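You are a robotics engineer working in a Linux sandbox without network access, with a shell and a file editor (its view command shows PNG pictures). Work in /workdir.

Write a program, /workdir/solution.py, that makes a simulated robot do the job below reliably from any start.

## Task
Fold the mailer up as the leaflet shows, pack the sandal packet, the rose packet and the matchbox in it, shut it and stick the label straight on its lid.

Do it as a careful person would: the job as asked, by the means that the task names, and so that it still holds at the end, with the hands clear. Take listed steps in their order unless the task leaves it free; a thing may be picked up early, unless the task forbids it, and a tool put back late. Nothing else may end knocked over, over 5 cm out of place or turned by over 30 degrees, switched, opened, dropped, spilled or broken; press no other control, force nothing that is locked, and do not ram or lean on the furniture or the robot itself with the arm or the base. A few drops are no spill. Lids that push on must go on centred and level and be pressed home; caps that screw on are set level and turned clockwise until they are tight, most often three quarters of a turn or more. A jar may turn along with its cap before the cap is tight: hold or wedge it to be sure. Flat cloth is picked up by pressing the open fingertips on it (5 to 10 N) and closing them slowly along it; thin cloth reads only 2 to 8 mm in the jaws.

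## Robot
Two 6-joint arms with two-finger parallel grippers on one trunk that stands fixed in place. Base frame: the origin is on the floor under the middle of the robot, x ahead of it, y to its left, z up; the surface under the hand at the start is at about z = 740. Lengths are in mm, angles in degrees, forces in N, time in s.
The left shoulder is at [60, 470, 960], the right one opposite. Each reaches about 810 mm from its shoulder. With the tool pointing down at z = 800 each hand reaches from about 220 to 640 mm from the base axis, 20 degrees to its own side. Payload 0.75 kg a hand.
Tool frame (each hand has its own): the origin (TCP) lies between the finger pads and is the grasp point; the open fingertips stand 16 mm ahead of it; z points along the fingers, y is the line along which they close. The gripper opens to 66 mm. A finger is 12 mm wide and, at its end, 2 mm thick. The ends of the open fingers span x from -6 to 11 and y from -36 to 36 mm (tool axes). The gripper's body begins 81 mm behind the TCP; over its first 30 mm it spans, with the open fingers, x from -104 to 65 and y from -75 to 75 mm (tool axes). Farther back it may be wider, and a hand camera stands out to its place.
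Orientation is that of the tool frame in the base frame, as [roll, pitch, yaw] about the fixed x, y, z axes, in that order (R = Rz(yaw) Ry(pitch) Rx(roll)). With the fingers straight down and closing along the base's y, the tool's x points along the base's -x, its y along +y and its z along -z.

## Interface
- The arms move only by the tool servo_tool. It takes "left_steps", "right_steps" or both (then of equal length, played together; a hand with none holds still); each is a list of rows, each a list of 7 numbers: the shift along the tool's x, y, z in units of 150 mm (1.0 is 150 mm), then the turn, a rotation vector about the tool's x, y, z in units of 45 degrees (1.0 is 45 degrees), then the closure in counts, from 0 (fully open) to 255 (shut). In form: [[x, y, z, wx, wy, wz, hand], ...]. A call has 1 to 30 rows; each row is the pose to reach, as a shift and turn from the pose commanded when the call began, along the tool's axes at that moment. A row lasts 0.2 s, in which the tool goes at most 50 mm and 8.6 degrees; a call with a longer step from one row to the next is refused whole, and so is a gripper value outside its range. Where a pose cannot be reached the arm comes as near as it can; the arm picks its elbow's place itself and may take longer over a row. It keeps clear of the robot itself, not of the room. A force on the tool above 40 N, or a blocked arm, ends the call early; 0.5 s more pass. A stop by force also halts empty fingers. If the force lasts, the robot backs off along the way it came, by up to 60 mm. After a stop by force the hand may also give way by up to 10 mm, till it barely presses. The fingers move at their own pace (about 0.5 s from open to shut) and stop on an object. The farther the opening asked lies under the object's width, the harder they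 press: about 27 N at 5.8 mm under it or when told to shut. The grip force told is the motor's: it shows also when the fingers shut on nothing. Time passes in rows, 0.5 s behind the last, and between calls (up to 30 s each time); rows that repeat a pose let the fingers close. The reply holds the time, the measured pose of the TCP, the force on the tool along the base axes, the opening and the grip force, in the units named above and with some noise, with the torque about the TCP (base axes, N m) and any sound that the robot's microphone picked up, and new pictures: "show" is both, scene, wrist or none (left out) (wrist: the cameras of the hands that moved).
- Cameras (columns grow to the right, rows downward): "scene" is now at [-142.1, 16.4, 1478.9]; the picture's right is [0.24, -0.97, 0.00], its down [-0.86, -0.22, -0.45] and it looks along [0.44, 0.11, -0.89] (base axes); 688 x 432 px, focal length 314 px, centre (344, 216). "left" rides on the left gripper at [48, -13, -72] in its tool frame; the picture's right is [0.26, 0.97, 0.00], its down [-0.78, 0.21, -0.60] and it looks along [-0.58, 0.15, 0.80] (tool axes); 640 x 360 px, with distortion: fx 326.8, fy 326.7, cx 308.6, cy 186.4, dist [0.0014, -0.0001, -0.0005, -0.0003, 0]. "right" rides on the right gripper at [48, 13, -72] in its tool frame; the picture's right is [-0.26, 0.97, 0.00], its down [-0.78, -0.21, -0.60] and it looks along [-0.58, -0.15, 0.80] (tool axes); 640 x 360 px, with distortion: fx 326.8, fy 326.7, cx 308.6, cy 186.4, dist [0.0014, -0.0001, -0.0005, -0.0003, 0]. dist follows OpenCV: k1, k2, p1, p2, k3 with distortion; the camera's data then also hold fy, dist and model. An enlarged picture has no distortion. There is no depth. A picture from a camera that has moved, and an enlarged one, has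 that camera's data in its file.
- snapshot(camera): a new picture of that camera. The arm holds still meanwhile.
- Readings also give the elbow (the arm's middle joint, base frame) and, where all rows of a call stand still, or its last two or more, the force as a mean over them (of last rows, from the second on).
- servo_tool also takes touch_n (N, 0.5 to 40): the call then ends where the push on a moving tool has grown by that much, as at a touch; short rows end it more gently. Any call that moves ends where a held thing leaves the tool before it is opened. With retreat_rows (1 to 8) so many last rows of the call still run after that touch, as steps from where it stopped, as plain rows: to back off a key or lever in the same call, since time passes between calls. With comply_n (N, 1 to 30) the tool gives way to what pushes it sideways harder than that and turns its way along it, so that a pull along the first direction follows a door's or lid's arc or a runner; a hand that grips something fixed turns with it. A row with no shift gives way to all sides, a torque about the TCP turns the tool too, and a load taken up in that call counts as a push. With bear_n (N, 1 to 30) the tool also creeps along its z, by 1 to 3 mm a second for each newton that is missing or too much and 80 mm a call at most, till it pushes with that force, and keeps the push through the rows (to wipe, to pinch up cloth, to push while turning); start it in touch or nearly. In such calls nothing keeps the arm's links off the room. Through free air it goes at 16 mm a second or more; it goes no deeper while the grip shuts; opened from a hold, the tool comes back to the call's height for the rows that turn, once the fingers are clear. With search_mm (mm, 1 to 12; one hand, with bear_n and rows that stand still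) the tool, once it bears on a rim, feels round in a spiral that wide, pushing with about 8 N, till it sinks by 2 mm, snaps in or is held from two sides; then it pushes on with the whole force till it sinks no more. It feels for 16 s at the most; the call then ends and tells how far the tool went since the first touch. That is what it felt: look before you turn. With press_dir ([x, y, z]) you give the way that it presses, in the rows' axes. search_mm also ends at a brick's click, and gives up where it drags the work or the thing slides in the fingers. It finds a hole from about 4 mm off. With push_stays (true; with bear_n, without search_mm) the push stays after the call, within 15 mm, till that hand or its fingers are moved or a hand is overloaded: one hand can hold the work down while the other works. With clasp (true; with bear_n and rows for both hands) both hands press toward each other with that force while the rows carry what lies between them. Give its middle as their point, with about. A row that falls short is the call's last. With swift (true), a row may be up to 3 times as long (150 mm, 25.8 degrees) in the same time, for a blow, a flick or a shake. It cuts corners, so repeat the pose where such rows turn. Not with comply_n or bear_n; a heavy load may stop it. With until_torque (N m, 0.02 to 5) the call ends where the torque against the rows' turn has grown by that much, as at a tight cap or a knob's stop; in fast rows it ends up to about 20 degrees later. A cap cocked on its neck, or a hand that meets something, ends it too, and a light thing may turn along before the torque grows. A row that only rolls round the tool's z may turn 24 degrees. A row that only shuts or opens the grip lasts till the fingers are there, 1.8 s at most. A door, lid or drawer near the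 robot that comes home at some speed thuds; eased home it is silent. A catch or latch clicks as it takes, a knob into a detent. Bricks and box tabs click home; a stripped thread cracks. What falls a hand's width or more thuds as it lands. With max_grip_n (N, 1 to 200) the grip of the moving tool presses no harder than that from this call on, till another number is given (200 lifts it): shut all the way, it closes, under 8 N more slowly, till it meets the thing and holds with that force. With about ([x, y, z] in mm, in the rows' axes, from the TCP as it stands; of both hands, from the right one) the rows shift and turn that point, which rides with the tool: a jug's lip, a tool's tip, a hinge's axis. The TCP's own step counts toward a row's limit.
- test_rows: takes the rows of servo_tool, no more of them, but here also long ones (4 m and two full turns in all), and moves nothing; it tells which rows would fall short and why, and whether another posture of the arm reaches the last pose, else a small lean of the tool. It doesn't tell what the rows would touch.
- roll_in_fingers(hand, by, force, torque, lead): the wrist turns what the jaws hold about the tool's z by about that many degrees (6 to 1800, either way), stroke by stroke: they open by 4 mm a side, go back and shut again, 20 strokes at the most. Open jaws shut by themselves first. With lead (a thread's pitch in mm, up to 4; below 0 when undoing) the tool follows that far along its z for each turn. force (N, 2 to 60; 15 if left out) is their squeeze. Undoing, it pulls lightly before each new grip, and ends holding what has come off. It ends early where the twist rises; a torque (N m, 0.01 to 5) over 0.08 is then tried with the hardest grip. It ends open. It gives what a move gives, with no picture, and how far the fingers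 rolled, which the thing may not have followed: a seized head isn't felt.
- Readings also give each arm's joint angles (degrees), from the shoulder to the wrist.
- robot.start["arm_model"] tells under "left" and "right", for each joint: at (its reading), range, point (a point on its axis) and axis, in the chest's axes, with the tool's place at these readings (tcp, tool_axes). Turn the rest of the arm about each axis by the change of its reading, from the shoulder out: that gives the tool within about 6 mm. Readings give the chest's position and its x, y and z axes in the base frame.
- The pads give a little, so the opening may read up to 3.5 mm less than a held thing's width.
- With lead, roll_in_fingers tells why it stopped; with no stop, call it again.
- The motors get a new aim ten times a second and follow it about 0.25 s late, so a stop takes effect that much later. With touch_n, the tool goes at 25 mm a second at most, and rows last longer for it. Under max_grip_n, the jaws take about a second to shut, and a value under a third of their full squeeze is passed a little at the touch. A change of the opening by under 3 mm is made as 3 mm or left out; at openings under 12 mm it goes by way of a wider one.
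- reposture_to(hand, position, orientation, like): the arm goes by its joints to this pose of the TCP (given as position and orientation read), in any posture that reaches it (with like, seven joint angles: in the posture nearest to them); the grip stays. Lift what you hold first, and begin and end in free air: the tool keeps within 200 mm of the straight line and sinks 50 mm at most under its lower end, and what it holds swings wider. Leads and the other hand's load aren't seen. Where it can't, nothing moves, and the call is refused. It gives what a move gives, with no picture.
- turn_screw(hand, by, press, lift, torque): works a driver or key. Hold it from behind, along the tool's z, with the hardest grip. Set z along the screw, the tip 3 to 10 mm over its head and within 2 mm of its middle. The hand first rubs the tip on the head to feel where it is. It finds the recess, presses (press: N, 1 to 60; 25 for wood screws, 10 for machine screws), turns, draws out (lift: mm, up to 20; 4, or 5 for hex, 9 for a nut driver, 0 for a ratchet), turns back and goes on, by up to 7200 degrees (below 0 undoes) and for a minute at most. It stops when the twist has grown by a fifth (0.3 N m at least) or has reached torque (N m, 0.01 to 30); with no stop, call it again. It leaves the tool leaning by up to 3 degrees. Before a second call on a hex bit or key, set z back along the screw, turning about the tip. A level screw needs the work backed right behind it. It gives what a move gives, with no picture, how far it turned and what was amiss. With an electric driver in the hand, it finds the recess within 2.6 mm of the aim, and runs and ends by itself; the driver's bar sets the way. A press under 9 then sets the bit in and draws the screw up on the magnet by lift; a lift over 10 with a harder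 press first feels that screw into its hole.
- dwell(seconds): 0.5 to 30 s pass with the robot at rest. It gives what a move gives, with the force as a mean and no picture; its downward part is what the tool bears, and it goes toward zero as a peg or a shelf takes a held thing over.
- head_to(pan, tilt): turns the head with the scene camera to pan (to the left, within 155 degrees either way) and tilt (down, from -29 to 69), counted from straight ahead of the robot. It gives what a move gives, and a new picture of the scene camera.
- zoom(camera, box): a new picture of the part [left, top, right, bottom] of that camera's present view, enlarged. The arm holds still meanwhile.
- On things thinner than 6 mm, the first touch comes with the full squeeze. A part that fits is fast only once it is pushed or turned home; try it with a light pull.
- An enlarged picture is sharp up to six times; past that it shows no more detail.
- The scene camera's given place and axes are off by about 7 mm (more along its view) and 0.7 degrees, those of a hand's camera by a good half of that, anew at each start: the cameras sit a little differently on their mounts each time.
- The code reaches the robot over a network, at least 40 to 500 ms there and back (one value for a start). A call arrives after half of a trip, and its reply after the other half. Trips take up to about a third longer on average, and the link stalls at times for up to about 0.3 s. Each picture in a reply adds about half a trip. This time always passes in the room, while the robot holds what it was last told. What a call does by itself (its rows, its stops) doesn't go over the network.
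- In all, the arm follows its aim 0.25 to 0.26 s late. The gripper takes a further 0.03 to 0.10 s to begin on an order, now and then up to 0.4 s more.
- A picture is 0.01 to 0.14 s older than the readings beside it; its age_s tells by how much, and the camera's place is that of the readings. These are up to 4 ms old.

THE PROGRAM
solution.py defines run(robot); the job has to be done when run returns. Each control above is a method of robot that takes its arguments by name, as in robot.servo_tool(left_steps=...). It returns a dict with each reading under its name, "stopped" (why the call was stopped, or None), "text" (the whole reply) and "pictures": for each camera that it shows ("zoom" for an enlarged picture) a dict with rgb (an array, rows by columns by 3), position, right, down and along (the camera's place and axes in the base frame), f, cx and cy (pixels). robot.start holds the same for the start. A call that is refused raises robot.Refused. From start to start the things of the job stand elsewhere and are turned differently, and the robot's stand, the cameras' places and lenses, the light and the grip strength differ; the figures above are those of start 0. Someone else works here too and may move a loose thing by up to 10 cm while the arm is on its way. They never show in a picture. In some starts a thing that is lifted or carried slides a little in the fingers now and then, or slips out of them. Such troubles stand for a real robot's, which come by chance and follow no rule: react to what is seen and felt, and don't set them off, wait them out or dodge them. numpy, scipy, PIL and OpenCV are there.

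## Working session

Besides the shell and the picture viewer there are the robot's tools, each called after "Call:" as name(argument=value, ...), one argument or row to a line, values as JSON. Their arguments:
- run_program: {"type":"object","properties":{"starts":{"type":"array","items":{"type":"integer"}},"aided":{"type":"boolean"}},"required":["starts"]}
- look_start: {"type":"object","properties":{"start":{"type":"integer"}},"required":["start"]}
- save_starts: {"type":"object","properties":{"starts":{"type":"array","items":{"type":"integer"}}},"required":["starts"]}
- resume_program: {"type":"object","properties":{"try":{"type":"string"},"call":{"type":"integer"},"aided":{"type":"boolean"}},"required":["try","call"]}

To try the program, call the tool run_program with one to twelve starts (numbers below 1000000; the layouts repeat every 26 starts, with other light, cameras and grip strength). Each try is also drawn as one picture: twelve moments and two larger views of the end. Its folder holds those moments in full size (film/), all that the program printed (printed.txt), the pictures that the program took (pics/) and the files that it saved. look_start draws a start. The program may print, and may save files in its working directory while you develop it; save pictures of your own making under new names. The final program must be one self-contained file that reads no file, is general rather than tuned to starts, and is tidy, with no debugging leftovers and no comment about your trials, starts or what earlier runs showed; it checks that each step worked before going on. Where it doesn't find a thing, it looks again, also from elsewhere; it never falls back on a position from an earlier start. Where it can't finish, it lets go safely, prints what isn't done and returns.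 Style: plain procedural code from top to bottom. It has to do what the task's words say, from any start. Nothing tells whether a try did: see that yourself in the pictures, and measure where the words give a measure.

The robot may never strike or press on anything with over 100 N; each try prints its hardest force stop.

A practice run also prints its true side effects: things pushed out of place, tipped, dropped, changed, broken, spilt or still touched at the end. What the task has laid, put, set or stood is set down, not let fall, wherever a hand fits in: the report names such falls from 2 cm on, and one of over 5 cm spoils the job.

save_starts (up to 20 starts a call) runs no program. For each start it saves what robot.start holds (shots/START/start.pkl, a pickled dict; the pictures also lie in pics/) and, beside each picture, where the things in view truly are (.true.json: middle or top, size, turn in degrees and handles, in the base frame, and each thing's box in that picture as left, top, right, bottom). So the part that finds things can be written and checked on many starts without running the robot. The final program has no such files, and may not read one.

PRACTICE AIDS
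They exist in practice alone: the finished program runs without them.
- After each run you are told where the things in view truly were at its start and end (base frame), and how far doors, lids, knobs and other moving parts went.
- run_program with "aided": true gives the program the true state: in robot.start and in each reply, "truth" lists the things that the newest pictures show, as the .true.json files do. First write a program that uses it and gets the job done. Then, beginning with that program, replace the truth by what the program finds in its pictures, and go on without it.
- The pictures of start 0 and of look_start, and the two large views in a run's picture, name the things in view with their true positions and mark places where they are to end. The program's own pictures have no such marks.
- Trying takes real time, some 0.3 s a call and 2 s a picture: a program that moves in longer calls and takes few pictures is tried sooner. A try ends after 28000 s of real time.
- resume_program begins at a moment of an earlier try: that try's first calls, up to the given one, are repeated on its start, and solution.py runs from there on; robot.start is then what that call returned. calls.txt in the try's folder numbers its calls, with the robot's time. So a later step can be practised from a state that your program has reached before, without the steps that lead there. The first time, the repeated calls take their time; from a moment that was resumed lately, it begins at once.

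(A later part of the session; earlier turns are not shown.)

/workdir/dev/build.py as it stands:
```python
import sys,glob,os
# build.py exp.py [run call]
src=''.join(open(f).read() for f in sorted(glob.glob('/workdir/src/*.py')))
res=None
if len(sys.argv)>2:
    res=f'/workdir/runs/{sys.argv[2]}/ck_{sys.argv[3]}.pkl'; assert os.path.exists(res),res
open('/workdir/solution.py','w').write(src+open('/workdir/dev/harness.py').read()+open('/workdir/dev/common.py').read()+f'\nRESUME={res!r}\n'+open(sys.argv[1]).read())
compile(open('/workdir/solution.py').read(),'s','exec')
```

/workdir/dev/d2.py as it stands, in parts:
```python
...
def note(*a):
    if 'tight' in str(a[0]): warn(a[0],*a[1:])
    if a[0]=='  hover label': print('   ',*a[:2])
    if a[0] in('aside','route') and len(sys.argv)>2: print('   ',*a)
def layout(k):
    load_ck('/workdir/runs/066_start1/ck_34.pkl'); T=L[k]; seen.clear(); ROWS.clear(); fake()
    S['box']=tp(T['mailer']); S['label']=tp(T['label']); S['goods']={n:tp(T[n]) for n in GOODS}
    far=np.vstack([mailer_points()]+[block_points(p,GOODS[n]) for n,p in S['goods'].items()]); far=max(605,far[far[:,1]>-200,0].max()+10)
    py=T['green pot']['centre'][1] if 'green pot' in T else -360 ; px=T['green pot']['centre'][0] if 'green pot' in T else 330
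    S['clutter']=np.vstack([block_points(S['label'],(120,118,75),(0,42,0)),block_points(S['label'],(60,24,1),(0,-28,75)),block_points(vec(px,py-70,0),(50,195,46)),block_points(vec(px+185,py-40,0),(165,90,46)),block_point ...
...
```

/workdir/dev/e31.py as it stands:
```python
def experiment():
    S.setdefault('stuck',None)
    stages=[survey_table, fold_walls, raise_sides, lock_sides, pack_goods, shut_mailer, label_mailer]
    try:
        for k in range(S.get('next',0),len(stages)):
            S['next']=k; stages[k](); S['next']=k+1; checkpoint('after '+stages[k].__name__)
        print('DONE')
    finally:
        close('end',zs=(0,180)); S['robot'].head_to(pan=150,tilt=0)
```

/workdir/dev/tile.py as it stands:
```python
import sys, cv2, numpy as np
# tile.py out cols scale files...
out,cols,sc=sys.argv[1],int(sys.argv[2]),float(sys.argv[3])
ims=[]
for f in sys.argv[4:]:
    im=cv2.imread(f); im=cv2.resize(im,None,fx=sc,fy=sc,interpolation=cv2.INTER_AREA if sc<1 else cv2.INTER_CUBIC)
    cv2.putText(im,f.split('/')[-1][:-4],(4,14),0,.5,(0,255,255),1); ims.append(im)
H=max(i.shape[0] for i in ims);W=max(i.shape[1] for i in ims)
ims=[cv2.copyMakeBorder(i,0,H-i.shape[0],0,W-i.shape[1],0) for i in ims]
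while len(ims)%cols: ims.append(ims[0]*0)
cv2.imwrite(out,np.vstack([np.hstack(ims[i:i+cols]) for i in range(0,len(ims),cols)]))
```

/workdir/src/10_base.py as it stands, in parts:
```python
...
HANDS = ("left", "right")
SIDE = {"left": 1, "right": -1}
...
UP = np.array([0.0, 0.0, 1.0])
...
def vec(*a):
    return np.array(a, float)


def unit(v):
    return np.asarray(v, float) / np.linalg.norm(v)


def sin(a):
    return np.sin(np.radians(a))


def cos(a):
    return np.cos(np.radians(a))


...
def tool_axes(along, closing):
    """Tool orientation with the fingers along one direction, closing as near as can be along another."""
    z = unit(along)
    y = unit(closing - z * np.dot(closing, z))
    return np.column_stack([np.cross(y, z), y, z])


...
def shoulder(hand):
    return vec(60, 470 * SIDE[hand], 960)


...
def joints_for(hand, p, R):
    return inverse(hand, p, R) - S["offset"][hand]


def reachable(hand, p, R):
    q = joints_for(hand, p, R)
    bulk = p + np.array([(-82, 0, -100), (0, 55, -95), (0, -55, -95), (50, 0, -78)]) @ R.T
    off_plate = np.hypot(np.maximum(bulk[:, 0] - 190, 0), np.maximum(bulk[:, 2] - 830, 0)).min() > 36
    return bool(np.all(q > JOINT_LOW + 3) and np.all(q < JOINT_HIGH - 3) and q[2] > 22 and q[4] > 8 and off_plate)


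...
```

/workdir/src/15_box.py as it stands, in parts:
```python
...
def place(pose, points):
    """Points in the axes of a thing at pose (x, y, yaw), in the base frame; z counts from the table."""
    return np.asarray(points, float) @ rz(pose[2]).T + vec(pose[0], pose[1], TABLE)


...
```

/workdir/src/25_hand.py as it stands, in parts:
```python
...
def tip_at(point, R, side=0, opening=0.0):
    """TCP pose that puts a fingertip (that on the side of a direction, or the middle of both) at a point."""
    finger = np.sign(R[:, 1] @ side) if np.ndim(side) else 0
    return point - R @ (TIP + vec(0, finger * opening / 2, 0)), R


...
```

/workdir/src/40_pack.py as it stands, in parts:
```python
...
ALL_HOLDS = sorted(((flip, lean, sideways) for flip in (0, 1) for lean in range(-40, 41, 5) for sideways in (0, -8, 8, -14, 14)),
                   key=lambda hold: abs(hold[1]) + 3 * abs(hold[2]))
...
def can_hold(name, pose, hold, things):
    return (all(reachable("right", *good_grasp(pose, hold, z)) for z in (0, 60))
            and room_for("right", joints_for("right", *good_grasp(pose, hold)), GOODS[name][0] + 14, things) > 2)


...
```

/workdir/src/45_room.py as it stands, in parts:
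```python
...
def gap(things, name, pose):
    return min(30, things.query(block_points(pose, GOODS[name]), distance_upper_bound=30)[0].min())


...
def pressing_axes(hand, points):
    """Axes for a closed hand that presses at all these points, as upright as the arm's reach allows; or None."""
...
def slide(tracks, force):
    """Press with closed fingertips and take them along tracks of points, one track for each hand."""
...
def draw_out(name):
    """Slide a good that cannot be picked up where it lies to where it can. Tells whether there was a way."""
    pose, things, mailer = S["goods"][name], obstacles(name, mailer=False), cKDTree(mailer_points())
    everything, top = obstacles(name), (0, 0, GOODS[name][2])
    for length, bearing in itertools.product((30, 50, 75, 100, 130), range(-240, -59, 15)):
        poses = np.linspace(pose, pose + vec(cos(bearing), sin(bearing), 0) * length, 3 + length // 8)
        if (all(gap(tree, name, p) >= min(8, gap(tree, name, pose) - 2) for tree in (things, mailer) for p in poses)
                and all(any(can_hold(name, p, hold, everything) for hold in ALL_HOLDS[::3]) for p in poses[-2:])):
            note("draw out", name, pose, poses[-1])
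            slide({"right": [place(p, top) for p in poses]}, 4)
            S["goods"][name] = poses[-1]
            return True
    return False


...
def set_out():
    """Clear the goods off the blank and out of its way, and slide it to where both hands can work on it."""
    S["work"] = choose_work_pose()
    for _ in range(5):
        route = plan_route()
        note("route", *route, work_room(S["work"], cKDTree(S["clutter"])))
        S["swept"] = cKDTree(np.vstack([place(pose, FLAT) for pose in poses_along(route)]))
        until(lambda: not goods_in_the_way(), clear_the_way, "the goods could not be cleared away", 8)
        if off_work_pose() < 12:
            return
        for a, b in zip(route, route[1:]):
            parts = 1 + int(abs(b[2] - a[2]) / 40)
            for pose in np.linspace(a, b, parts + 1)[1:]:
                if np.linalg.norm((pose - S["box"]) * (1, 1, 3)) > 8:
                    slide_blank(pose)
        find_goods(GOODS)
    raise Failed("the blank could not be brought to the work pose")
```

```bash
cd /workdir && cat src/20_see.py src/22_track.py src/24_things.py
```

```text
# ---------------------------------------------------------------- the flat blank

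HALF_OUTLINE = [(11.2, -99), (83.3, -99), (83.3, -97.5), (105.5, -96), (130.3, -82), (130.3, -57), (127, -53.3),
                (133.8, -52), (133.8, -49.4), (184.9, -46.3), (184.9, -9.5), (187.8, -9), (187.8, 9), (184.9, 9.5),
                (184.9, 46.3), (133.8, 49.4), (133.8, 52), (127, 53.3), (130.3, 57), (130.3, 82), (105.5, 96),
                (83.3, 97.5), (80.3, 98.9), (90.7, 102.9), (100.8, 112.3), (109.5, 125.6), (117.5, 143), (117.5, 180.5),
                (78, 194), (78, 198), (73, 198), (73, 223), (71.6, 232.4), (65.3, 239.3), (55, 241.3)]
OUTLINE = np.array(HALF_OUTLINE + [(-x, y) for x, y in HALF_OUTLINE[::-1]] + [(-9, -92), (-4, -88.5), (4, -88.5), (9, -92)])


def edge_samples(polygon, step=4.0, shortest=9.0):
    """Points along an anticlockwise polygon, and the outward normals there."""
    points, normals = [], []
    for a, b in zip(polygon, np.roll(polygon, -1, 0)):
        length = np.linalg.norm(b - a)
        if length >= shortest:
            d = (b - a) / length
            for t in np.linspace(3, length - 3, max(2, int(length / step))):
                points.append([*(a + d * t), 0])
                normals.append([d[1], -d[0], 0])
    return np.array(points), np.array(normals)


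def warmth(rgb):
    """Red less blue, and that as a share of the brightness: high on card, below zero on the table."""
    im = cv2.GaussianBlur(rgb.astype(np.float32), (0, 0), 0.7)
    red = im[..., 0] - im[..., 2]
    return red, red / (im.sum(2) + 20)


def sample(image, uv):
    return map_coordinates(image, [uv[..., 1], uv[..., 0]], order=1, cval=np.nan)


def from_above(cam, x_range, y_range, pitch, height):
    """The picture laid on a level plane: rows run along the base's y, columns along its x."""
    x, y = np.meshgrid(np.arange(*x_range, pitch), np.arange(*y_range, pitch))
    uv = project(cam, np.stack([x, y, x * 0 + height], -1)).astype(np.float32)
    return cv2.remap(cam["rgb"], uv[..., 0], uv[..., 1], cv2.INTER_LINEAR)


def picture_normals(cam, points, along, outward):
    """Pixels of points on edges, and the edges' outward normals in the picture."""
    uv = project(cam, points)
    t = project(cam, points + along * 0.1) - uv
    n = np.column_stack([t[:, 1], -t[:, 0]]) / np.linalg.norm(t, axis=1)[:, None]
    return uv, n * np.sign(((project(cam, points + outward * 0.1) - uv) * n).sum(1))[:, None]


def strongest(steps, offsets):
    """For each row of edge strengths, the offset of its peak and the peak's height."""
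    top = steps.max(1, keepdims=True)
    near = abs(np.arange(steps.shape[1])[None] - steps.argmax(1)[:, None]) < 5
    weight = np.clip(steps - 0.6 * top, 0, None) * near
    return (weight * offsets).sum(1) / (weight.sum(1) + 1e-9), top[:, 0]


def card_edges(images, uv, normals, reach):
    """Where card gives way to table along each normal, within reach pixels."""
    offsets = np.arange(-reach - 3, reach + 3.01, 0.5)
    line = uv[:, None] + offsets[None, :, None] * normals[:, None]
    red, share = sample(images[0], line), sample(images[1], line)
    crossing = (share[:, :-12] > 0.06) & (share[:, 12:] < -0.02)
    shift, strength = strongest(np.nan_to_num(np.where(crossing, red[:, 4:-8] - red[:, 8:-4], 0)), offsets[6:-6])
    return uv + shift[:, None] * normals, strength > 5


def fit_to_blank(cam, pose, reaches=(30, 16, 8, 4, 3)):
    """The camera, moved till the flat blank at pose fits its picture; None if it does not fit."""
    images = warmth(cam["rgb"])
    local, outward = edge_samples(OUTLINE)
    outward = outward @ rz(pose[2]).T
    for reach in reaches:
        points = place(pose, local)
        points[:, 2] += np.where(((cam["p"] - points) * outward).sum(1) > 0, 0.4, CARD)
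        uv, normals = picture_normals(cam, points, np.cross(outward, UP), outward)
        found, ok = card_edges(images, uv, normals, reach)
        if ok.sum() < 60:
            return None

        def misfit(x):
            return np.r_[((project(nudged(cam, x), points[ok]) - found[ok]) * normals[ok]).sum(1), x * 0.02]

        fit = least_squares(misfit, np.zeros(6), loss="cauchy", f_scale=max(0.5, reach / 6))
        cam = nudged(cam, fit.x)
    return dict(cam, support=int(ok.sum())) if np.median(abs(fit.fun)) < 0.45 and ok.sum() > 80 else None


def zoom_on(points, margin=12):
    """An enlarged scene picture that holds all the points, with the scene camera's corrected pose."""
    wide = S["scene"]
    height, width = wide["rgb"].shape[:2]
    uv = project(wide, np.asarray(points))
    low, high = uv.min(0) - margin, uv.max(0) + margin
    half = np.minimum(max((high[0] - low[0]) / width, (high[1] - low[1]) / height, 1 / 6), 1) * vec(width, height) / 2
    middle = np.clip((low + high) / 2, half, vec(width, height) - half)
    box = [int(round(x)) for x in (*(middle - half), *(middle + half))]
    return dict(camera_of(S["robot"].zoom(camera="scene", box=box)["pictures"]["zoom"]), p=wide["p"], R=wide["R"])


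def blank_pose_seen(cam, pose):
    """The flat blank's pose near a rough one, with the camera's pose taken as right; None if it does not fit."""
    fitted = fit_to_blank(cam, pose)
    if fitted is None:
        return None
    corners = place(pose, np.c_[OUTLINE, np.full(len(OUTLINE), CARD)])
    uv = project(fitted, corners)
    fit = least_squares(lambda x: (project(cam, place(x, np.c_[OUTLINE, np.full(len(OUTLINE), CARD)])) - uv).ravel(), pose)
    return fit.x


# ---------------------------------------------------------------- calibration

def finger_edges(opening):
    """Points on the fingers' outlines as a hand camera sees them (tool axes), with directions along and outward."""
    near, far = vec(7.6, opening / 2, 16), vec(-2.3, opening / 2, 16)
    back = near + vec(0, 2.3, 0)
    lines = [(near, far, vec(0, -0.5, 1), np.linspace(0.2, 0.8, 6)),
             (far, far + vec(-0.353, 0.096, -1) * 35, vec(-1, -1, 0), np.linspace(0.1, 1, 10)),
             (back, back + vec(0.198, 0.443, -1) * 35, vec(1, 1, 0), np.linspace(0.1, 1, 10))]
    rows = [np.array([a + (b - a) * t, unit(b - a), out]) * vec(1, side, 1)
            for side in (1, -1) for a, b, out, ts in lines for t in ts]
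    return np.array(rows).transpose(1, 0, 2)


def find_fingers(mounted, pictures, opening):
    """The fingers' outline in the pictures of a hand camera whose pose is given in the tool's axes."""
    points, along, outward = finger_edges(opening)
    bright = cv2.GaussianBlur(np.mean([rgb.max(2) for rgb in pictures], 0).astype(np.float32), (0, 0), 0.7)
    level = np.log(bright + 25)

    def contrast(shift):
        uv, n = picture_normals(nudged(mounted, np.r_[shift, 0, 0, 0]), points, along, outward)
        return np.nanmean(np.clip(sample(level, uv + 4 * n) - sample(level, uv - 4 * n), -0.4, 0.4))

    grid = np.arange(-12, 12.1, 2)
    shift = max((vec(x, y, z) for x in grid for y in grid for z in (-9, -6, -3, 0, 3, 6, 9)), key=contrast)
    for reach in (10, 6, 3):
        uv, n = picture_normals(nudged(mounted, np.r_[shift, 0, 0, 0]), points, along, outward)
        offsets = np.arange(-reach - 1, reach + 1.01, 0.5)
        line = np.nan_to_num(sample(bright, uv[:, None] + offsets[None, :, None] * n[:, None]))
        found = uv + strongest(line[:, 2:] - line[:, :-2], offsets[1:-1])[0][:, None] * n
        shift = least_squares(lambda x: ((project(nudged(mounted, np.r_[x, 0, 0, 0]), points) - found) * n).sum(1),
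                              shift, loss="cauchy", f_scale=reach / 6).x
    return points, found, n


def viewing_poses(hand, target):
    """Poses from which a hand's camera sees the target, with the wrist bent and rolled in many ways."""
    side = SIDE[hand]
    out = unit((target - shoulder(hand)) * vec(1, 1, 0))
    across = np.cross(UP, out) * side
    poses = []
    for lean, sideways, roll in ((5, 0, -40), (25, 20, -110), (15, -28, 30), (35, -10, 100), (45, 10, 150), (0, 15, 60)):
        along = unit(-UP + out * np.tan(np.radians(lean)) + across * np.tan(np.radians(sideways)))
        R = tool_axes(along, across * side) @ rz(-roll * side)
        look = R @ vec(-0.58, 0.15 * side, 0.80)
        p = target - unit(look - UP * 0.35) * 290 - R @ vec(48, -13 * side, -72)
        p = np.clip(p, vec(270, -200, 890), vec(500, 250, 1000))
        for _ in range(30):
            if reachable(hand, p, R) and joints_for(hand, p, R)[2] > 40:
                poses.append((p, R))
                break
            p = p - out * 10
    return poses


def survey(hand, blank):
    """Look at the flat blank from several poses; each view tells where the hand's camera truly was."""
    views, pictures = [], []
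    for p, R in viewing_poses(hand, place(blank, (0, 50, 0))):
        if play({hand: rows_swing(hand, p, R, OPEN, rest=3)}, show="wrist"):
            continue
        reply = S["reply"]
        told = camera_of(reply["pictures"][hand])
        tcp, axes = read_pose(reply, hand)
        mounted = dict(told, p=axes.T @ (told["p"] - tcp), R=axes.T @ told["R"])
        pictures.append(told["rgb"])
        for twist in (0, -4, 4):
            fitted = fit_to_blank(nudged(told, np.r_[0, 0, 0, axes[:, 2] * twist]), blank)
            if fitted is not None:
                views.append((read_joints(reply, hand), fitted))
                break
    play({hand: rows_swing(hand, *parked(hand))})
    if len(views) < 4:
        return None
    return dict(views=views, mounted=mounted, fingers=find_fingers(mounted, pictures, reply[hand + "_opening"]))


def solve_calibration(surveys, blank):
    """Joint offsets and camera mounts of both arms, and the blank's true pose, that explain all the views."""
    spread = np.r_[np.tile([1.5, 0.4, 0.4, 3, 2, 5, 4, 4, 4, 0.4, 0.4, 0.4], 2), 15, 15, 2]

    def misfit(x):
        errors = [x / spread * 0.6]
        shift = rz(x[26])
        for k, hand in enumerate(HANDS):
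            own = x[12 * k:12 * k + 12]
            mounted = nudged(surveys[hand]["mounted"], own[6:])
            for q, seen in surveys[hand]["views"]:
                p, R = forward(hand, q + own[:6])
                axes = shift @ seen["R"] @ mounted["R"].T
                centre = shift @ (seen["p"] - place(blank, (0, 0, 0))) + place(blank, (0, 0, 0)) + vec(x[24], x[25], 0)
                errors.append(np.r_[centre - axes @ mounted["p"] - p, turn_of(axes @ R.T) * 4])
            points, found, normals = surveys[hand]["fingers"]
            errors.append(((project(mounted, points) - found) * normals).sum(1))
        return np.concatenate(errors)

    fit = least_squares(misfit, np.zeros(27))
    fit = least_squares(misfit, fit.x, loss="soft_l1", f_scale=0.7)
    for k, hand in enumerate(HANDS):
        S["offset"][hand] = fit.x[12 * k:12 * k + 6]
        S["mount"][hand] = nudged(surveys[hand]["mounted"], fit.x[12 * k + 6:12 * k + 12])
    return blank + fit.x[24:], float(np.sqrt(np.mean(fit.fun**2)))


def find_blank():
    """Find the flat blank in the scene picture."""
    for _ in range(3):
        cam = zoom_on([(x, y, TABLE) for x in (200, 680) for y in (-300, 400)], margin=0)
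        rough, score = search_mailer(cam)
        if score > 0.45:
            cam = zoom_on(place(rough, np.c_[OUTLINE, OUTLINE[:, 0] * 0]))
            pose = blank_pose_seen(cam, rough)
            if pose is not None:
                return pose, cam
    raise Failed("the flat mailer was not found")


def calibrate():
    """Use the flat blank as a target to learn where the fingers and the cameras truly are."""
    play({hand: rows_swing(hand, *parked(hand), OPEN) for hand in HANDS})
    S["scene"] = camera_of(S["robot"].head_to(pan=2, tilt=50)["pictures"]["scene"])
    blank, cam = find_blank()
    for _ in range(4):
        surveys = {hand: survey(hand, blank) for hand in HANDS}
        before, (blank, cam) = blank, find_blank()
        if None in surveys.values() or np.abs(wrap(blank - before)).max() > 1.0:
            continue
        true_blank, error = solve_calibration(surveys, blank)
        fitted = fit_to_blank(cam, true_blank, (60, 30, 16, 8, 4, 3))
        note("calibrated", [len(s["views"]) for s in surveys.values()], error, true_blank, S["offset"])
        if error < 1.2 and fitted is not None:
            S["scene"].update(p=fitted["p"], R=fitted["R"])
            S["box"] = true_blank
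            return
    raise Failed("the arms could not be calibrated on the blank")


# ---------------------------------------------------------------- the mailer in a picture

def list_rims():
    """Points round all panels: each one's panel, place in the flat blank, way outward, and whether it is on a cut."""
    rows = []
    for k, (name, (_, _, _, outline)) in enumerate(PANELS.items()):
        creases = [panel[1:3] for other, panel in PANELS.items() if name in (other, panel[0]) and panel[0]]
        for p, n in zip(*edge_samples(np.array(outline, float), 5.0, 7.0)):
            rows.append((k, *p[:2], CARD / 2, *n, all(abs((p[:2] - spot) @ out) > 1 for spot, out in creases)))
    rows = np.array(rows)
    return rows[:, 0].astype(int), rows[:, 1:4], rows[:, 4:7], rows[:, 7] > 0


def map_panels():
    chart = np.full((400, 400), 255, np.uint8)
    for k, (_, _, _, outline) in enumerate(PANELS.values()):
        cv2.fillPoly(chart, [np.round(np.array(outline) + (200, 120)).astype(np.int32)], k)
    return chart


RIM_PANEL, RIM_POINTS, RIM_OUTWARD, RIM_CUT = list_rims()
PANEL_CHART = map_panels()
GRID = np.argwhere(PANEL_CHART[::7, ::7] < 255) * 7
FLAT_PANEL = np.r_[RIM_PANEL, PANEL_CHART[GRID[:, 0], GRID[:, 1]]]
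FLAT = np.r_[RIM_POINTS, np.c_[GRID[:, ::-1] - (200, 120), np.zeros(len(GRID))]]


def panel_frames(pose, angles):
    """The turns and shifts that take each panel's points from the flat blank to the base frame."""
    frames = {"floor": (rz(pose[2]), vec(pose[0], pose[1], TABLE))}
    for name, (parent, crease, out, _) in list(PANELS.items())[1:]:
        pivot, M = vec(*crease, CARD / 2), turn(vec(out[1], -out[0], 0) * angles[name])
        frames[name] = frames[parent][0] @ M, frames[parent][0] @ (pivot - M @ pivot) + frames[parent][1]
    return np.array([f[0] for f in frames.values()]), np.array([f[1] for f in frames.values()])


def carried(frames, panels, points):
    return np.einsum("nij,nj->ni", frames[0][panels], points) + frames[1][panels]


def mailer_mask(cam, frames):
    mask = np.zeros(cam["rgb"].shape[:2], np.uint8)
    for (_, _, _, outline), M, shift in zip(PANELS.values(), *frames):
        for z in (0, CARD):
            corners = project(cam, np.c_[outline, np.full(len(outline), z)] @ M.T + shift)
            cv2.fillPoly(mask, [np.round(corners * 16).astype(np.int32)], 1, shift=4)
    return cv2.morphologyEx(mask, cv2.MORPH_CLOSE, np.ones((7, 7), np.uint8))


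def hidden_by_mailer(cam, frames, points):
    hidden = np.zeros(len(points), bool)
    for k, (M, shift) in enumerate(zip(*frames)):
        eye, ends = (cam["p"] - shift) @ M - UP * CARD / 2, (points - shift) @ M - UP * CARD / 2
        crossing = eye + (ends - eye) * (eye[2] / (eye[2] - ends[:, 2:] + 1e-9))
        u, v = np.clip(crossing[:, :2] + (200, 120), 0, 399).astype(int).T
        hidden |= (ends[:, 2] * np.sign(eye[2]) < -1) & (PANEL_CHART[v, u] == k)
    return hidden


def in_view(cam, uv):
    """Which pixels lie in the picture and are not covered by an arm."""
    inside = np.all((uv > 4) & (uv < vec(*cam["rgb"].shape[1::-1]) - 5), 1)
    for centres, radii in cam.get("arms", ()):
        sizes = cam["f"] * radii / ((centres - cam["p"]) @ cam["R"][:, 2])
        inside &= np.all(np.linalg.norm(uv[:, None] - project(cam, centres), axis=2) > sizes + 3, 1)
    return inside


def rim_normals(cam, frames):
    """The rim points' pixels, the rims' normals there, and whether a rim is seen from the side well enough."""
    uv = project(cam, carried(frames, RIM_PANEL, RIM_POINTS))
    along = project(cam, carried(frames, RIM_PANEL, RIM_POINTS + np.cross(RIM_OUTWARD, UP))) - uv
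    length = np.linalg.norm(along, axis=1, keepdims=True)
    return uv, along[:, ::-1] * (1, -1) / (length + 1e-9), length[:, 0] > 0.3 * np.median(length)


def outline_marks(cam, frames, images, reach):
    """Points on the mailer's outline: their panels, places in the flat blank, normals, where they were found, and if."""
    uv, normals, clear = rim_normals(cam, frames)
    thick = ((project(cam, carried(frames, RIM_PANEL, RIM_POINTS + UP * CARD / 2)) - uv) * normals).sum(1)
    mask = mailer_mask(cam, frames).astype(float)
    ahead, behind = (sample(mask, uv + sign * normals * (abs(thick)[:, None] + 2.5)) for sign in (1, -1))
    keep, sign = (abs(behind - ahead) > 0.9) & clear & in_view(cam, uv), np.sign(behind - ahead)
    points, normals = (RIM_POINTS + np.outer(np.sign(thick) * sign, UP) * CARD / 2)[keep], (normals * sign[:, None])[keep]
    found, ok = card_edges(images, project(cam, carried(frames, RIM_PANEL[keep], points)), normals, reach)
    return RIM_PANEL[keep], points, normals, found, ok


def flute_marks(cam, frames, images, reach):
    """The same for cut edges that face the camera, which the pattern of their flutes tells from shadows."""
    uv, normals, clear = rim_normals(cam, frames)
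    points = carried(frames, RIM_PANEL, RIM_POINTS)
    facing = ((carried(frames, RIM_PANEL, RIM_POINTS + RIM_OUTWARD) - points) * (cam["p"] - points)).sum(1)
    keep = RIM_CUT & clear & (facing > 0.6 * np.linalg.norm(cam["p"] - points, axis=1)) & ~hidden_by_mailer(cam, frames, points)
    keep &= in_view(cam, uv)
    uv, normals, offsets = uv[keep], normals[keep], np.arange(-reach, reach + 0.01, 0.5)
    line = uv[:, None] + offsets[None, :, None] * normals[:, None]
    patch = sample(cam["rgb"][..., 0].astype(np.float32), line[:, :, None] + np.arange(-6, 7)[:, None] * (normals[:, ::-1] * (1, -1))[:, None, None])
    ripple = np.median(abs(patch[..., 4:] - 2 * patch[..., 2:-2] + patch[..., :-4]), 2) / (patch.mean(2) + 30)
    shift, strength = strongest(np.nan_to_num(ripple * (sample(images[1], line) > 0.08)), offsets)
    return RIM_PANEL[keep], RIM_POINTS[keep], normals, uv + shift[:, None] * normals, strength > 0.15


def fit_mailer(cam, pose, angles, doubts, reaches=(24, 12, 6, 3)):
    """The mailer's pose, and the angles of the creases named in doubts (each with its spread), that fit its edges.
    Also the share of its outline that was found where it should be."""
    images, names = warmth(cam["rgb"]), list(doubts)
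    start = np.r_[pose, [angles[name] for name in names]]
    x, spread, share = start, np.r_[30, 30, 10, list(doubts.values())], 0.0

    def frames_of(x):
        return panel_frames(x, {**angles, **dict(zip(names, x[3:]))})

    for reach in reaches:
        outline, flutes = (marks(cam, frames_of(x), images, reach) for marks in (outline_marks, flute_marks))
        panels, points, normals, found = (np.concatenate([a[outline[4]], b[flutes[4]]]) for a, b in zip(outline[:4], flutes))
        if outline[4].sum() < 20:
            return pose, angles, 0.0

        def misfit(x):
            return np.r_[((project(cam, carried(frames_of(x), panels, points)) - found) * normals).sum(1), (x - start) / spread * 2]

        def loss(z):
            return np.where(np.arange(len(z)) < len(panels), [np.log1p(z), 1 / (1 + z), -1 / (1 + z)**2], [z, z * 0 + 1, z * 0])

        fit = least_squares(misfit, x, loss=loss, f_scale=max(0.8, reach / 4), xtol=1e-4, max_nfev=15)
        x, share = fit.x, (abs(fit.fun[:outline[4].sum()]) < 1.5).sum() / len(outline[4])
    return x[:3], {**angles, **dict(zip(names, x[3:]))}, share


def search_mailer(cam):
    """Rough pose of the mailer, folded as last seen, and how well the picture bears it out (0 to 1)."""
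    pitch, x0, y0, size = 4.0, 60, -460, 72
    share = warmth(from_above(cam, (x0, 900), (y0, 560), pitch, TABLE))[1]
    votes = ((share > 0.09) & (share < 0.36)).astype(np.float32) - (share < -0.02)
    best = (-1, None)
    for yaw in range(-180, 180, 3):
        shape = np.zeros((2 * size + 1, 2 * size + 1), np.uint8)
        for (_, _, _, outline), M, shift in zip(PANELS.values(), *panel_frames(vec(*S["box"][:2], yaw), S["angles"])):
            rays = np.c_[outline, np.zeros(len(outline))] @ M.T + shift - cam["p"]
            shadow = cam["p"][:2] + rays[:, :2] * (TABLE - cam["p"][2]) / rays[:, 2:]
            cv2.fillPoly(shape, [np.round(((shadow - S["box"][:2]) / pitch + size) * 16).astype(np.int32)], 1, shift=4)
        band = cv2.dilate(shape, np.ones((9, 9), np.uint8)) - shape
        kernel = (shape / shape.sum() - band / band.sum()).astype(np.float32) / 2
        _, score, _, (u, v) = cv2.minMaxLoc(cv2.filter2D(votes, -1, kernel, borderType=cv2.BORDER_CONSTANT))
        if score > best[0]:
            best = (score, vec(x0 + u * pitch, y0 + v * pitch, yaw))
    return best[1], best[0]


# ---------------------------------------------------------------- the goods and the label in a picture

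GOODS = {"sandal packet": (38, 70, 22), "rose packet": (38, 70, 22), "matchbox": (37, 56, 17)}
SIZES = {**GOODS, "label": (60, 80, 0)}
HUES = {"sandal packet": [(27, 10, 0.55)], "rose packet": [(-12, 22, 0.25)], "matchbox": [(48, 10, 0.58), (13, 9, 0.25)]}
FEEDER_TOP = 75.0


def likeness(rgb, name):
    """How much each pixel looks like that thing, from 0 to 1. HUES has its colours: hue, leeway, least saturation."""
    hue, saturation, value = cv2.cvtColor(cv2.GaussianBlur(rgb.astype(np.float32), (0, 0), 0.6), cv2.COLOR_RGB2HSV).transpose(2, 0, 1)
    if name == "label":
        return np.clip((value / np.median(value) - 1.1) * 2.5, 0, 1) * np.clip((0.36 - saturation) * 12, 0, 1)
    like = np.max([np.clip((width - abs(wrap(hue - middle))) / 4 + 0.5, 0, 1) * np.clip((saturation - least) * 10 + 0.5, 0, 1)
                   for middle, width, least in HUES[name]], 0) * np.clip(value / 12 - 1, 0, 1)
    return cv2.morphologyEx(like, cv2.MORPH_CLOSE, np.ones((5, 5)))


def block_corners(pose, size, base):
    return place(pose, [(x * size[0] / 2, y * size[1] / 2, base + z * size[2]) for x in (-1, 1) for y in (-1, 1) for z in (0, 1)])


def block_guesses(cam, image, size, base):
    """The few poses on the table where the image is high within the block and low around it."""
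    pitch, x0, y0, half = 3.0, 170, -560, 26
    plan = from_above(dict(cam, rgb=image), (x0, 790), (y0, 560), pitch, TABLE + base + size[2] / 2)
    grid = np.stack(np.meshgrid(*[np.arange(-half, half + 1) * pitch] * 2), -1)
    scores = []
    for yaw in range(0, 180, 10):
        outside = (abs(grid @ rz(yaw)[:2, :2]) - vec(*size[:2]) / 2).max(2)
        inner, band = outside < 0, abs(outside - 8 - size[2] / 2) < 5
        scores.append(cv2.filter2D(plan, -1, (inner / inner.sum() - band / band.sum()).astype(np.float32)))
    scores, guesses = np.array(scores), []
    while len(guesses) < 4 and scores.max() > 0.25:
        k, v, u = np.unravel_index(scores.argmax(), scores.shape)
        guesses.append(vec(x0 + u * pitch, y0 + v * pitch, 10 * k))
        scores[:, max(0, v - 12):v + 13, max(0, u - 12):u + 13] = 0
    return guesses


def fit_block(cam, image, pose, size, base):
    """The pose at which a block's outline lies on the image's edges, and the share of the outline that does."""
    scale = cam["f"] / np.linalg.norm(place(pose, (0, 0, base)) - cam["p"])
    for reach in np.array([12, 7, 4, 2.5]) * scale + 1:
        hull = cv2.convexHull(project(cam, block_corners(pose, size, base)).astype(np.float32), returnPoints=False)[:, 0]
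        corners = block_corners(np.zeros(3), size, base)[hull] - UP * TABLE
        sides = [(a + (b - a) * t, b - a) for a, b in zip(corners, np.roll(corners, -1, 0))
                 for t in np.linspace(0.1, 0.9, int(np.linalg.norm(b - a) / 3))]
        local, along = np.array(sides).transpose(1, 0, 2)
        uv = project(cam, place(pose, local))
        seen = in_view(cam, uv)
        normals = (project(cam, place(pose, local + along * 0.01)) - uv)[:, ::-1] * (1, -1)
        normals *= (np.sign((normals * (uv - uv.mean(0))).sum(1)) / np.linalg.norm(normals, axis=1))[:, None]
        offsets, gap = np.arange(-reach, reach + 0.01, 0.5), max(1.2, scale)
        inner, outer, beyond = (sample(image, uv[:, None] + (offsets + d)[None, :, None] * normals[:, None]) for d in (-gap, gap, 4 * gap))
        shift, strength = strongest(np.nan_to_num(inner - np.maximum(outer, beyond)), offsets)
        found, ok = uv + shift[:, None] * normals, (strength > 0.3) & seen
        if ok.sum() < 15:
            return pose, 0.0
        fit = least_squares(lambda x: ((project(cam, place(x, local[ok])) - found[ok]) * normals[ok]).sum(1), pose,
                            loss="cauchy", f_scale=reach / 4)
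        pose = fit.x
    return pose, (abs(fit.fun) < 0.4 + 1.1 * scale).sum() / max(seen.sum(), len(seen) / 2)


def find_thing(cam, name, base, near=None, least=0.55):
    """The pose of a good or the label that lies at that height, near a pose or anywhere in the picture; or None."""
    image, size = likeness(cam["rgb"], name), SIZES[name]
    fits = [fit_block(cam, image, guess, size, base) for guess in (block_guesses(cam, image, size, base) if near is None else [near])]
    pose, share = max(fits, key=lambda fit: fit[1], default=(None, 0))
    S["share"] = sorted(round(float(f[1]), 2) for f in fits)
    return pose if share > least else None
```

```bash
cd /workdir && cat dev/d2.py dev/dry.py; cat dev/last.sh; ls runs | tail -12
```

```text
# dry setting-out and packing on the 26 layouts
__name__='x'; exec(open('/workdir/dev/dry.py').read())
import time
L=pickle.load(open('/workdir/dev/layouts.pkl','rb'))
def tp(t): return vec(*t['centre'][:2],t['yaw'])
def note(*a):
    if 'tight' in str(a[0]): warn(a[0],*a[1:])
    if a[0]=='  hover label': print('   ',*a[:2])
    if a[0] in('aside','route') and len(sys.argv)>2: print('   ',*a)
def layout(k):
    load_ck('/workdir/runs/066_start1/ck_34.pkl'); T=L[k]; seen.clear(); ROWS.clear(); fake()
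    S['box']=tp(T['mailer']); S['label']=tp(T['label']); S['goods']={n:tp(T[n]) for n in GOODS}
    far=np.vstack([mailer_points()]+[block_points(p,GOODS[n]) for n,p in S['goods'].items()]); far=max(605,far[far[:,1]>-200,0].max()+10)
    py=T['green pot']['centre'][1] if 'green pot' in T else -360 ; px=T['green pot']['centre'][0] if 'green pot' in T else 330
    S['clutter']=np.vstack([block_points(S['label'],(120,118,75),(0,42,0)),block_points(S['label'],(60,24,1),(0,-28,75)),block_points(vec(px,py-70,0),(50,195,46)),block_points(vec(px+185,py-40,0),(165,90,46)),block_points(vec(far+20,40,0),(40,440,46))])
res={}
for k in eval(sys.argv[1]):
    layout(k); t=time.time(); print(k)
    try:
        set_out(); res[k]=(dict(S['goods']),S['work'],S['clutter'])
        print('   work',S['work'],round(work_room(S['work'],cKDTree(S['clutter']))),dict(ROWS),round(time.time()-t))
        S['angles'].update({n:90. for n in PANELS if n not in('lid','tuck','left wing','right wing')})
        S['locked']=list(HANDS); pack_goods(); S['angles'].update({n:90. for n in PANELS}); label_mailer()
    except Failed as e: print('   FAILED',e)
# dry.py : run the built solution.py against a perfect fake robot; report joint limits and clearances
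import sys,pickle,builtins,inspect,collections
src=open('/workdir/solution.py').read(); exec(src)
def load_ck(f):
    S.clear(); S.update(clicks=0,locked=[],packed=[],stuck=None); S.update(pickle.load(open(f,'rb'))); S.pop('bias',None)
seen=set(); SWEPT=[]; ROWS=collections.Counter()
def where(): return '<'.join(f.function for f in inspect.stack(0)[2:] if f.function not in('<module>','move','play','<lambda>','until','experiment','warn'))
def warn(key,*a):
    k=(key,where())
    if k not in seen: seen.add(k); print(' ',k[1],key,*a)
def play(rows,show='none',**o):
    rows=paced({h:led(h,p) for h,p in rows.items()}); n=max(len(r) for r in rows.values()); worst={}; ROWS['rows']+=n; ROWS['calls']+=(n+29)//30
    def bad(key,v,*a):
        if key not in worst or v<worst[key][0]: worst[key]=(round(float(v),1),*a)
    fixed=cKDTree(np.vstack([S['clutter'],[(0,0,-999)]])); transit='swing' in where()
    for k in range(n):
        for h,path in rows.items():
            r=path[min(k,len(path)-1)]; q=r['command']
            for name,v in r.items(): S[name][h]=v
            m=np.minimum(q-JOINT_LOW,JOINT_HIGH-q); m[2]=q[2]-20; m[4]=q[4]-6
            if m.min()<2: bad(h+' joint%d'%m.argmin(),m.min(),q.round(0))
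        sp={h:balls_now(h) for h in HANDS}
        d=(np.linalg.norm(sp['left'][0][:,None]-sp['right'][0],axis=2)-sp['left'][1][:,None]-sp['right'][1]).min()
        if d<6: bad('hands',d)
        for h in rows:
            c,r=sp[h]; big=(r>12)&(r!=24)
            if (c[big,2]-r[big]).min()<TABLE+8: bad(h+' table',(c[big,2]-r[big]).min()-TABLE)
            d=(np.hypot(np.maximum(c[:,0]-190,0),np.maximum(c[:,2]-830,0))-r).min()
            if d<3: bad(h+' plate',d)
            d=(fixed.query(c)[0]-r).min()
            if d<3: bad(h+' clutter',d)
            if not transit: SWEPT.append(np.c_[(c-at(0,0,0))@rz(S['box'][2]),r])
    for k,v in worst.items(): warn(k,*v)
    if 'roll_side' in where(): S['clicks']+=1
    fake()
def fake():
    r={'stopped':None}
    for h in HANDS:
        p,R=forward(h,S['aim'][h]); r.update({h+'_position':p,h+'_orientation':Rotation.from_matrix(R).as_euler('xyz',degrees=True),h+'_opening':37 if S['carrying'] else 66*(1-S['grip'][h]/255),h+'_grasp_force':9,h+'_wrist_force':[0,0,0]})
    S['reply']=r
for f in 'label_shot zoom_on close checkpoint follow_truth wait calibrate shot peek hand_view state'.split(): globals()[f]=lambda *a,**k:None
def note(*a):
    if 'tight' in str(a[0]): warn(a[0],*a[1:])
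def look(doubts=None):
    park(*HANDS); S['angles'].update({n:a for n,(a,_) in (doubts or {}).items()})
def find_on_table(name,near=None): return S['label'] if name=='label' else S['goods'][name]
def find_thing(cam,name,base,near=None,least=0): S['share']=1; return near
def is_packed(name): return np.linalg.norm((S['goods'][name]-S['box'])[:2])<60
def scene_view(*a): return None
def angles(r=None): return ''
def ang(n): return np.nan
DRY=True
if __name__=='__main__':
    load_ck(RESUME)
    if len(sys.argv)>1: S['box']=vec(*map(float,sys.argv[1:4]))
    fake(); experiment(); print('dry run done',dict(ROWS))
#!/bin/bash
# last.sh [cols scale n kind] : print notes of the last run, tile its pictures into view/a.png
cd /workdir; R=$(ls -d runs/* | tail -1); cut -c1-220 $R/notes.txt | sed -E "${F:-}"
Z=$(ls $R/pics/*_${4:-zoom}.png 2>/dev/null | tail -${3:-12}); [ -n "$Z" ] && python3 dev/tile.py view/a.png ${1:-3} ${2:-0.7} $Z
066_start5
066_start6
067_start1
067_start13
067_start16
067_start6
068_start1
068_start13
068_start16
068_start6
069_start13
070_start1
```

```bash
cd /workdir && python3 - <<'E'
p='src/45_room.py'; s=open(p).read()
s=s.replace("""        poses = np.linspace(pose, pose + vec(cos(bearing), sin(bearing), 0) * length, 3 + length // 8)
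        if (all(gap(tree, name, p) >= min(8, gap(tree, name, pose) - 2) for tree in (things, mailer) for p in poses)
                and all(any(can_hold(name, p, hold, everything) for hold in ALL_HOLDS[::3]) for p in poses[-2:])):
            note("draw out", name, pose, poses[-1])
            slide({"right": [place(p, top) for p in poses]}, 4)
""","""        poses = np.linspace(pose, pose + vec(cos(bearing), sin(bearing), 0) * length, 3 + length // 8)
        track = [place(p, top) for p in poses]
        if (all(gap(tree, name, p) >= min(8, gap(tree, name, pose) - 2) for tree in (things, mailer) for p in poses)
                and all(any(can_hold(name, p, hold, everything) for hold in ALL_HOLDS[::3]) for p in poses[-2:])
                and pressing_axes("right", track) is not None):
            note("draw out", name, pose, poses[-1])
            slide({"right": track}, 4)
""")
open(p,'w').write(s)
E
python3 dev/build.py dev/e31.py && timeout 500 python3 dev/d2.py "[6]" v
```

```text
6
    route [382.  90.  20.] [367. -87.  20.] [367. -87. -90.] [352. -12. -90.] 29.257182784109027
    aside rose packet [ 574. -190.   76.] (0, 0, 0) [ 595. -290.  120.]
    aside sandal packet [494. -81. 177.] (0, 0, 0) [ 505. -290.  -30.]
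    aside matchbox [ 570.   10. -131.] None None
    aside matchbox [ 505.   -27.5 -131. ] (0, 0, 14) [ 280. -290.   30.]
  swing<put_aside<<genexpr><clear_the_way<set_out right clutter 2.8
  set_down<put_aside<<genexpr><clear_the_way<set_out right clutter 2.9
   FAILED a thing lies out of reach
```

```bash
cd /workdir && sed -i "s/except Failed as e: print('   FAILED',e)/except Failed as e: print('   FAILED',e,[f.name for f in traceback.extract_tb(e.__traceback__)],S['box'])/" dev/d2.py && timeout 500 python3 dev/d2.py "[6]" | tail -1; cat runs/068_start6/notes.txt | cut -c1-200 | head -40
```

```text
   FAILED a thing lies out of reach ['<module>', 'set_out', 'slide_blank', 'slide'] [382.  90.  20.]
[24] calibrated [6, 6] 0.45 [387.   90.4  20.2] {'left': array([ 2.3, -0.6,  0.5, -5.4, -0.9,  2.6]), 'right': array([-0.2, -0.3,  0.6,  1.1, -2.4,  2. ])}
[25] look [0.81, 0.81] [387.1  90.5  20.2] 
[27] label [1.0] [454.  285.   94.6] err [3.  1.  0.6]
[29] sandal packet [1.0] [500.  -78.9  -2.8] err [6.  2.1 0.2]
[31] rose packet [1.0] [ 579.9 -187.1   77.1] err [5.9 2.9 1.1]
[33] matchbox [0.76] [575.   12.8  52.6] err [5.  2.8 3.6]
[34] == checkpoint seen [382, 90, 741] y20 t0 lid=0 tuck=0
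[34] route [387.1  90.5  20.2] [382.  -42.   20.2] [382. -42. -90.] [352. -12. -90.] 27.7
[34] aside rose packet [ 579.9 -187.1 -102.9] (1, -5, 0) [ 610. -260.  -60.]
[36]   hover rose packet [0.8] [ 0.7 -1.4 -0.4]
[38] rose packet r tip [  83.3 -325.3    2.4] lag [ 1.5 -1.7  5.6] F [7.8 1.4 2.2] o37.0 8.4
[42] rose packet r tip [  86.7 -402.5    4.2] lag [ 1.2 -3.3  3.8] F [1.5 1.1 2.8] o37.0
[46] rose packet [1.0] [ 610.8 -254.4  -60.8] err [6.8 3.6 0.2]
[46] aside sandal packet [500.  -78.9  -2.8] (0, 0, 0) [ 535. -230.  -30.]
[48]   hover sandal packet [0.75] [ 0.5 -1.7  1.4]
[50] sandal packet r tip [  46.  -197.8    4.1] lag [ 1.3 -0.3  3.9] F [10.8  3.9  3.8] o37.0 8.1
[54] sandal packet r tip [  27.5 -350.4    5.8] lag [ 0.4 -1.4  2.3] F [2.1 0.7 3. ] o37.0
[58] sandal packet [1.0] [ 535.3 -227.   -28.9] err [6.3 3.  1.1]
[58] aside matchbox [ 575.    12.8 -127.4] None None
[58] draw out matchbox [ 575.    12.8 -127.4] [ 510.   -24.7 -127.4]
[66] matchbox [0.0] None
[68] matchbox [0.84] [491.9 -56.8  54. ] err [5.9 2.2 3. ]
[68] aside matchbox [ 491.9  -56.8 -126. ] (0, -10, 8) [ 610. -170.  150.]
[70]   hover matchbox [0.94] [ 0.8 -1.9 -2.4]
[72] matchbox r tip [  45.5 -172.2    4.8] lag [ 1.7 -2.2  4.6] F [-4.  -2.5  2.8] o38.2 7.4
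[76] matchbox r tip [ 117.3 -321.     4.9] lag [ 1.6 -0.5  4.5] F [-8.1 -1.2  3.6] o38.0
[80] matchbox [0.93] [ 606.4 -171.   149.3] err [6.4 3.  2.3]
[90] look [0.8, 0.8] [384.1 -38.3  20.2] ERR[ 1.   0.1 -0.1] 
[90] slid [387.1  90.5  20.2] [382.  -42.   20.2] [ 2.1  3.7 -0.1]
[100]   lost 0.09 [376.8 -40.7 -17.8] [413, -38, 741] y9 t0 
[102] look [0.94] [419.1 -37.    9.4] 
[102] slid [384.1 -38.3  20.2] [382.  -42.  -16.5] [37.1  5.  25.9]
[112]   lost 0.14 [392.9 -55.1 -44.2] [400, -39, 741] y-28 t0 
[114] look [0.94] [406.1 -38.  -27.6] 
[114] slid [419.1 -37.    9.4] [382.  -42.  -53.3] [24.1  4.  25.6]
[124]   lost 0.08 [372.4 -42.6 -95.8] [398, -40, 741] y-59 t0 
[126] look [0.93] [404.2 -39.1 -58.7] ERR[1.1 0.3 0.1] 
[126] slid [406.1 -38.  -27.6] [382. -42. -90.] [22.2  2.9 31.3]
[136] look [0.96] [371.1 -16.1 -80.3] 
[136] slid [404.2 -39.1 -58.7] [352. -12. -90.] [19.1 -4.1  9.7]
```

```bash
cd /workdir && python3 - <<'E'
p='src/45_room.py'; s=open(p).read()
s=s.replace("parts = 1 + int(abs(b[2] - a[2]) / 40)","parts = 1 + int(max(abs(b[2] - a[2]) / 40, np.linalg.norm((b - a)[:2]) / 140))")
open(p,'w').write(s)
E
python3 dev/build.py dev/e31.py && timeout 500 python3 dev/d2.py "[6]" | tail -3
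cat > /tmp/t6.py <<'E'
import sys; sys.argv=['x','[]']
exec(open('/workdir/dev/d2.py').read())
layout(6)
for h in HANDS:
  for x in (300,320,345,370,400):
    print(h,x,[ (y,pressing_axes(h,[vec(x,y*SIDE[h],742)]) is not None) for y in (160,90,30,0,-20,-50,-80)])
E
python3 /tmp/t6.py
```

```text
  pick<pack<pack_goods right clutter 2.6
      hover label (1, 35, 0)
  take_label<stick_label<label_mailer left clutter -1.1
left 300 [(160, False), (90, True), (30, True), (0, True), (-20, True), (-50, True), (-80, True)]
left 320 [(160, False), (90, True), (30, True), (0, True), (-20, True), (-50, True), (-80, True)]
left 345 [(160, False), (90, True), (30, True), (0, True), (-20, True), (-50, True), (-80, True)]
left 370 [(160, False), (90, True), (30, True), (0, True), (-20, True), (-50, True), (-80, True)]
left 400 [(160, True), (90, True), (30, True), (0, True), (-20, True), (-50, True), (-80, True)]
right 300 [(160, False), (90, True), (30, True), (0, True), (-20, True), (-50, True), (-80, True)]
right 320 [(160, False), (90, True), (30, True), (0, True), (-20, True), (-50, True), (-80, True)]
right 345 [(160, False), (90, True), (30, True), (0, True), (-20, True), (-50, True), (-80, True)]
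right 370 [(160, True), (90, True), (30, True), (0, True), (-20, True), (-50, True), (-80, True)]
right 400 [(160, True), (90, True), (30, True), (0, True), (-20, True), (-50, True), (-80, True)]
```

```bash
cd /workdir && cat > /tmp/t6.py <<'E'
import sys; sys.argv=['x','[]']
exec(open('/workdir/dev/d2.py').read())
layout(6)
hand='left'
for pt in (vec(345,160,742),vec(345,90,742),vec(345,-20,742)):
  inward = unit((shoulder(hand) - pt) * (1, 1, 0))
  for lean in (0,0.15,0.3,0.5,0.8):
    for s in (1,-1):
        R = tool_axes(-UP - inward * lean, np.cross(UP, inward) * s)
        print(pt,lean,s,joints_for(hand,*tip_at(pt,R)),reachable(hand,*tip_at(pt,R)),reachable(hand,*tip_at(pt+UP*60,R)))
E
python3 /tmp/t6.py
```

```text
[345. 160. 742.] 0 1 [-48.6  33.3 103.9   2.1  42.6 176. ] False False
[345. 160. 742.] 0 -1 [-48.6  33.9 102.6   2.1  43.3  -4. ] True True
[345. 160. 742.] 0.15 1 [-48.6  29.7 112.    2.1  29.5 176. ] False False
[345. 160. 742.] 0.15 -1 [-48.6  30.2 110.8   2.1  30.2  -4. ] True True
[345. 160. 742.] 0.3 1 [-48.6  27.5 119.2   2.1  16.5 176. ] False False
[345. 160. 742.] 0.3 -1 [-48.6  27.8 118.    2.1  17.3  -4. ] True True
[345. 160. 742.] 0.5 1 [ -48.6   26.5  126.8    2.1   -0.  -184. ] False False
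[345. 160. 742.] 0.5 -1 [-48.6  26.5 125.8   2.1   0.9  -4. ] False True
[345. 160. 742.] 0.8 1 [-48.6  28.4 134.4 182.1  21.2  -4. ] False False
[345. 160. 742.] 0.8 -1 [ -48.6   28.   133.7  182.1   20.1 -184. ] False False
[345.  90. 742.] 0 1 [ -54.3   40.6   88.8    2.1   50.3 -184. ] False False
[345.  90. 742.] 0 -1 [-54.3  41.4  87.3   2.1  51.1  -4. ] True True
[345.  90. 742.] 0.15 1 [-54.3  36.5  98.    2.1  36.7 176. ] False False
[345.  90. 742.] 0.15 -1 [-54.3  37.1  96.7   2.1  37.5  -4. ] True True
[345.  90. 742.] 0.3 1 [ -54.3   33.7  106.     2.1   23.5 -184. ] False False
[345.  90. 742.] 0.3 -1 [-54.3  34.  104.7   2.1  24.3  -4. ] True True
[345.  90. 742.] 0.5 1 [ -54.3   31.9  114.3    2.1    7.1 -184. ] False False
[345.  90. 742.] 0.5 -1 [-54.3  32.  113.3   2.1   8.   -4. ] False True
[345.  90. 742.] 0.8 1 [ -54.3   32.5  122.6 -177.9   13.5   -4. ] False False
[345.  90. 742.] 0.8 -1 [ -54.3   32.2  121.8 -177.9   12.5  176. ] False False
[345. -20. 742.] 0 1 [ -61.    57.8   54.     2.1   68.  -184. ] False False
[345. -20. 742.] 0 -1 [-61.   59.1  51.3   2.1  69.4  -4. ] True True
[345. -20. 742.] 0.15 1 [-61.   51.   68.4   2.1  51.9 176. ] False False
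[345. -20. 742.] 0.15 -1 [-61.   51.9  66.4   2.1  53.   -4. ] True True
[345. -20. 742.] 0.3 1 [-61.   46.5  79.2   2.1  37.4 176. ] False False
[345. -20. 742.] 0.3 -1 [-61.   47.1  77.6   2.1  38.4  -4. ] True True
[345. -20. 742.] 0.5 1 [-61.   43.   89.9   2.1  20.3 176. ] False False
[345. -20. 742.] 0.5 -1 [-61.   43.4  88.6   2.1  21.2  -4. ] True True
[345. -20. 742.] 0.8 1 [-61.   41.6 100.1 182.1   0.2  -4. ] False False
[345. -20. 742.] 0.8 -1 [-61.   41.6  99.1   2.1   0.4  -4. ] False False
```

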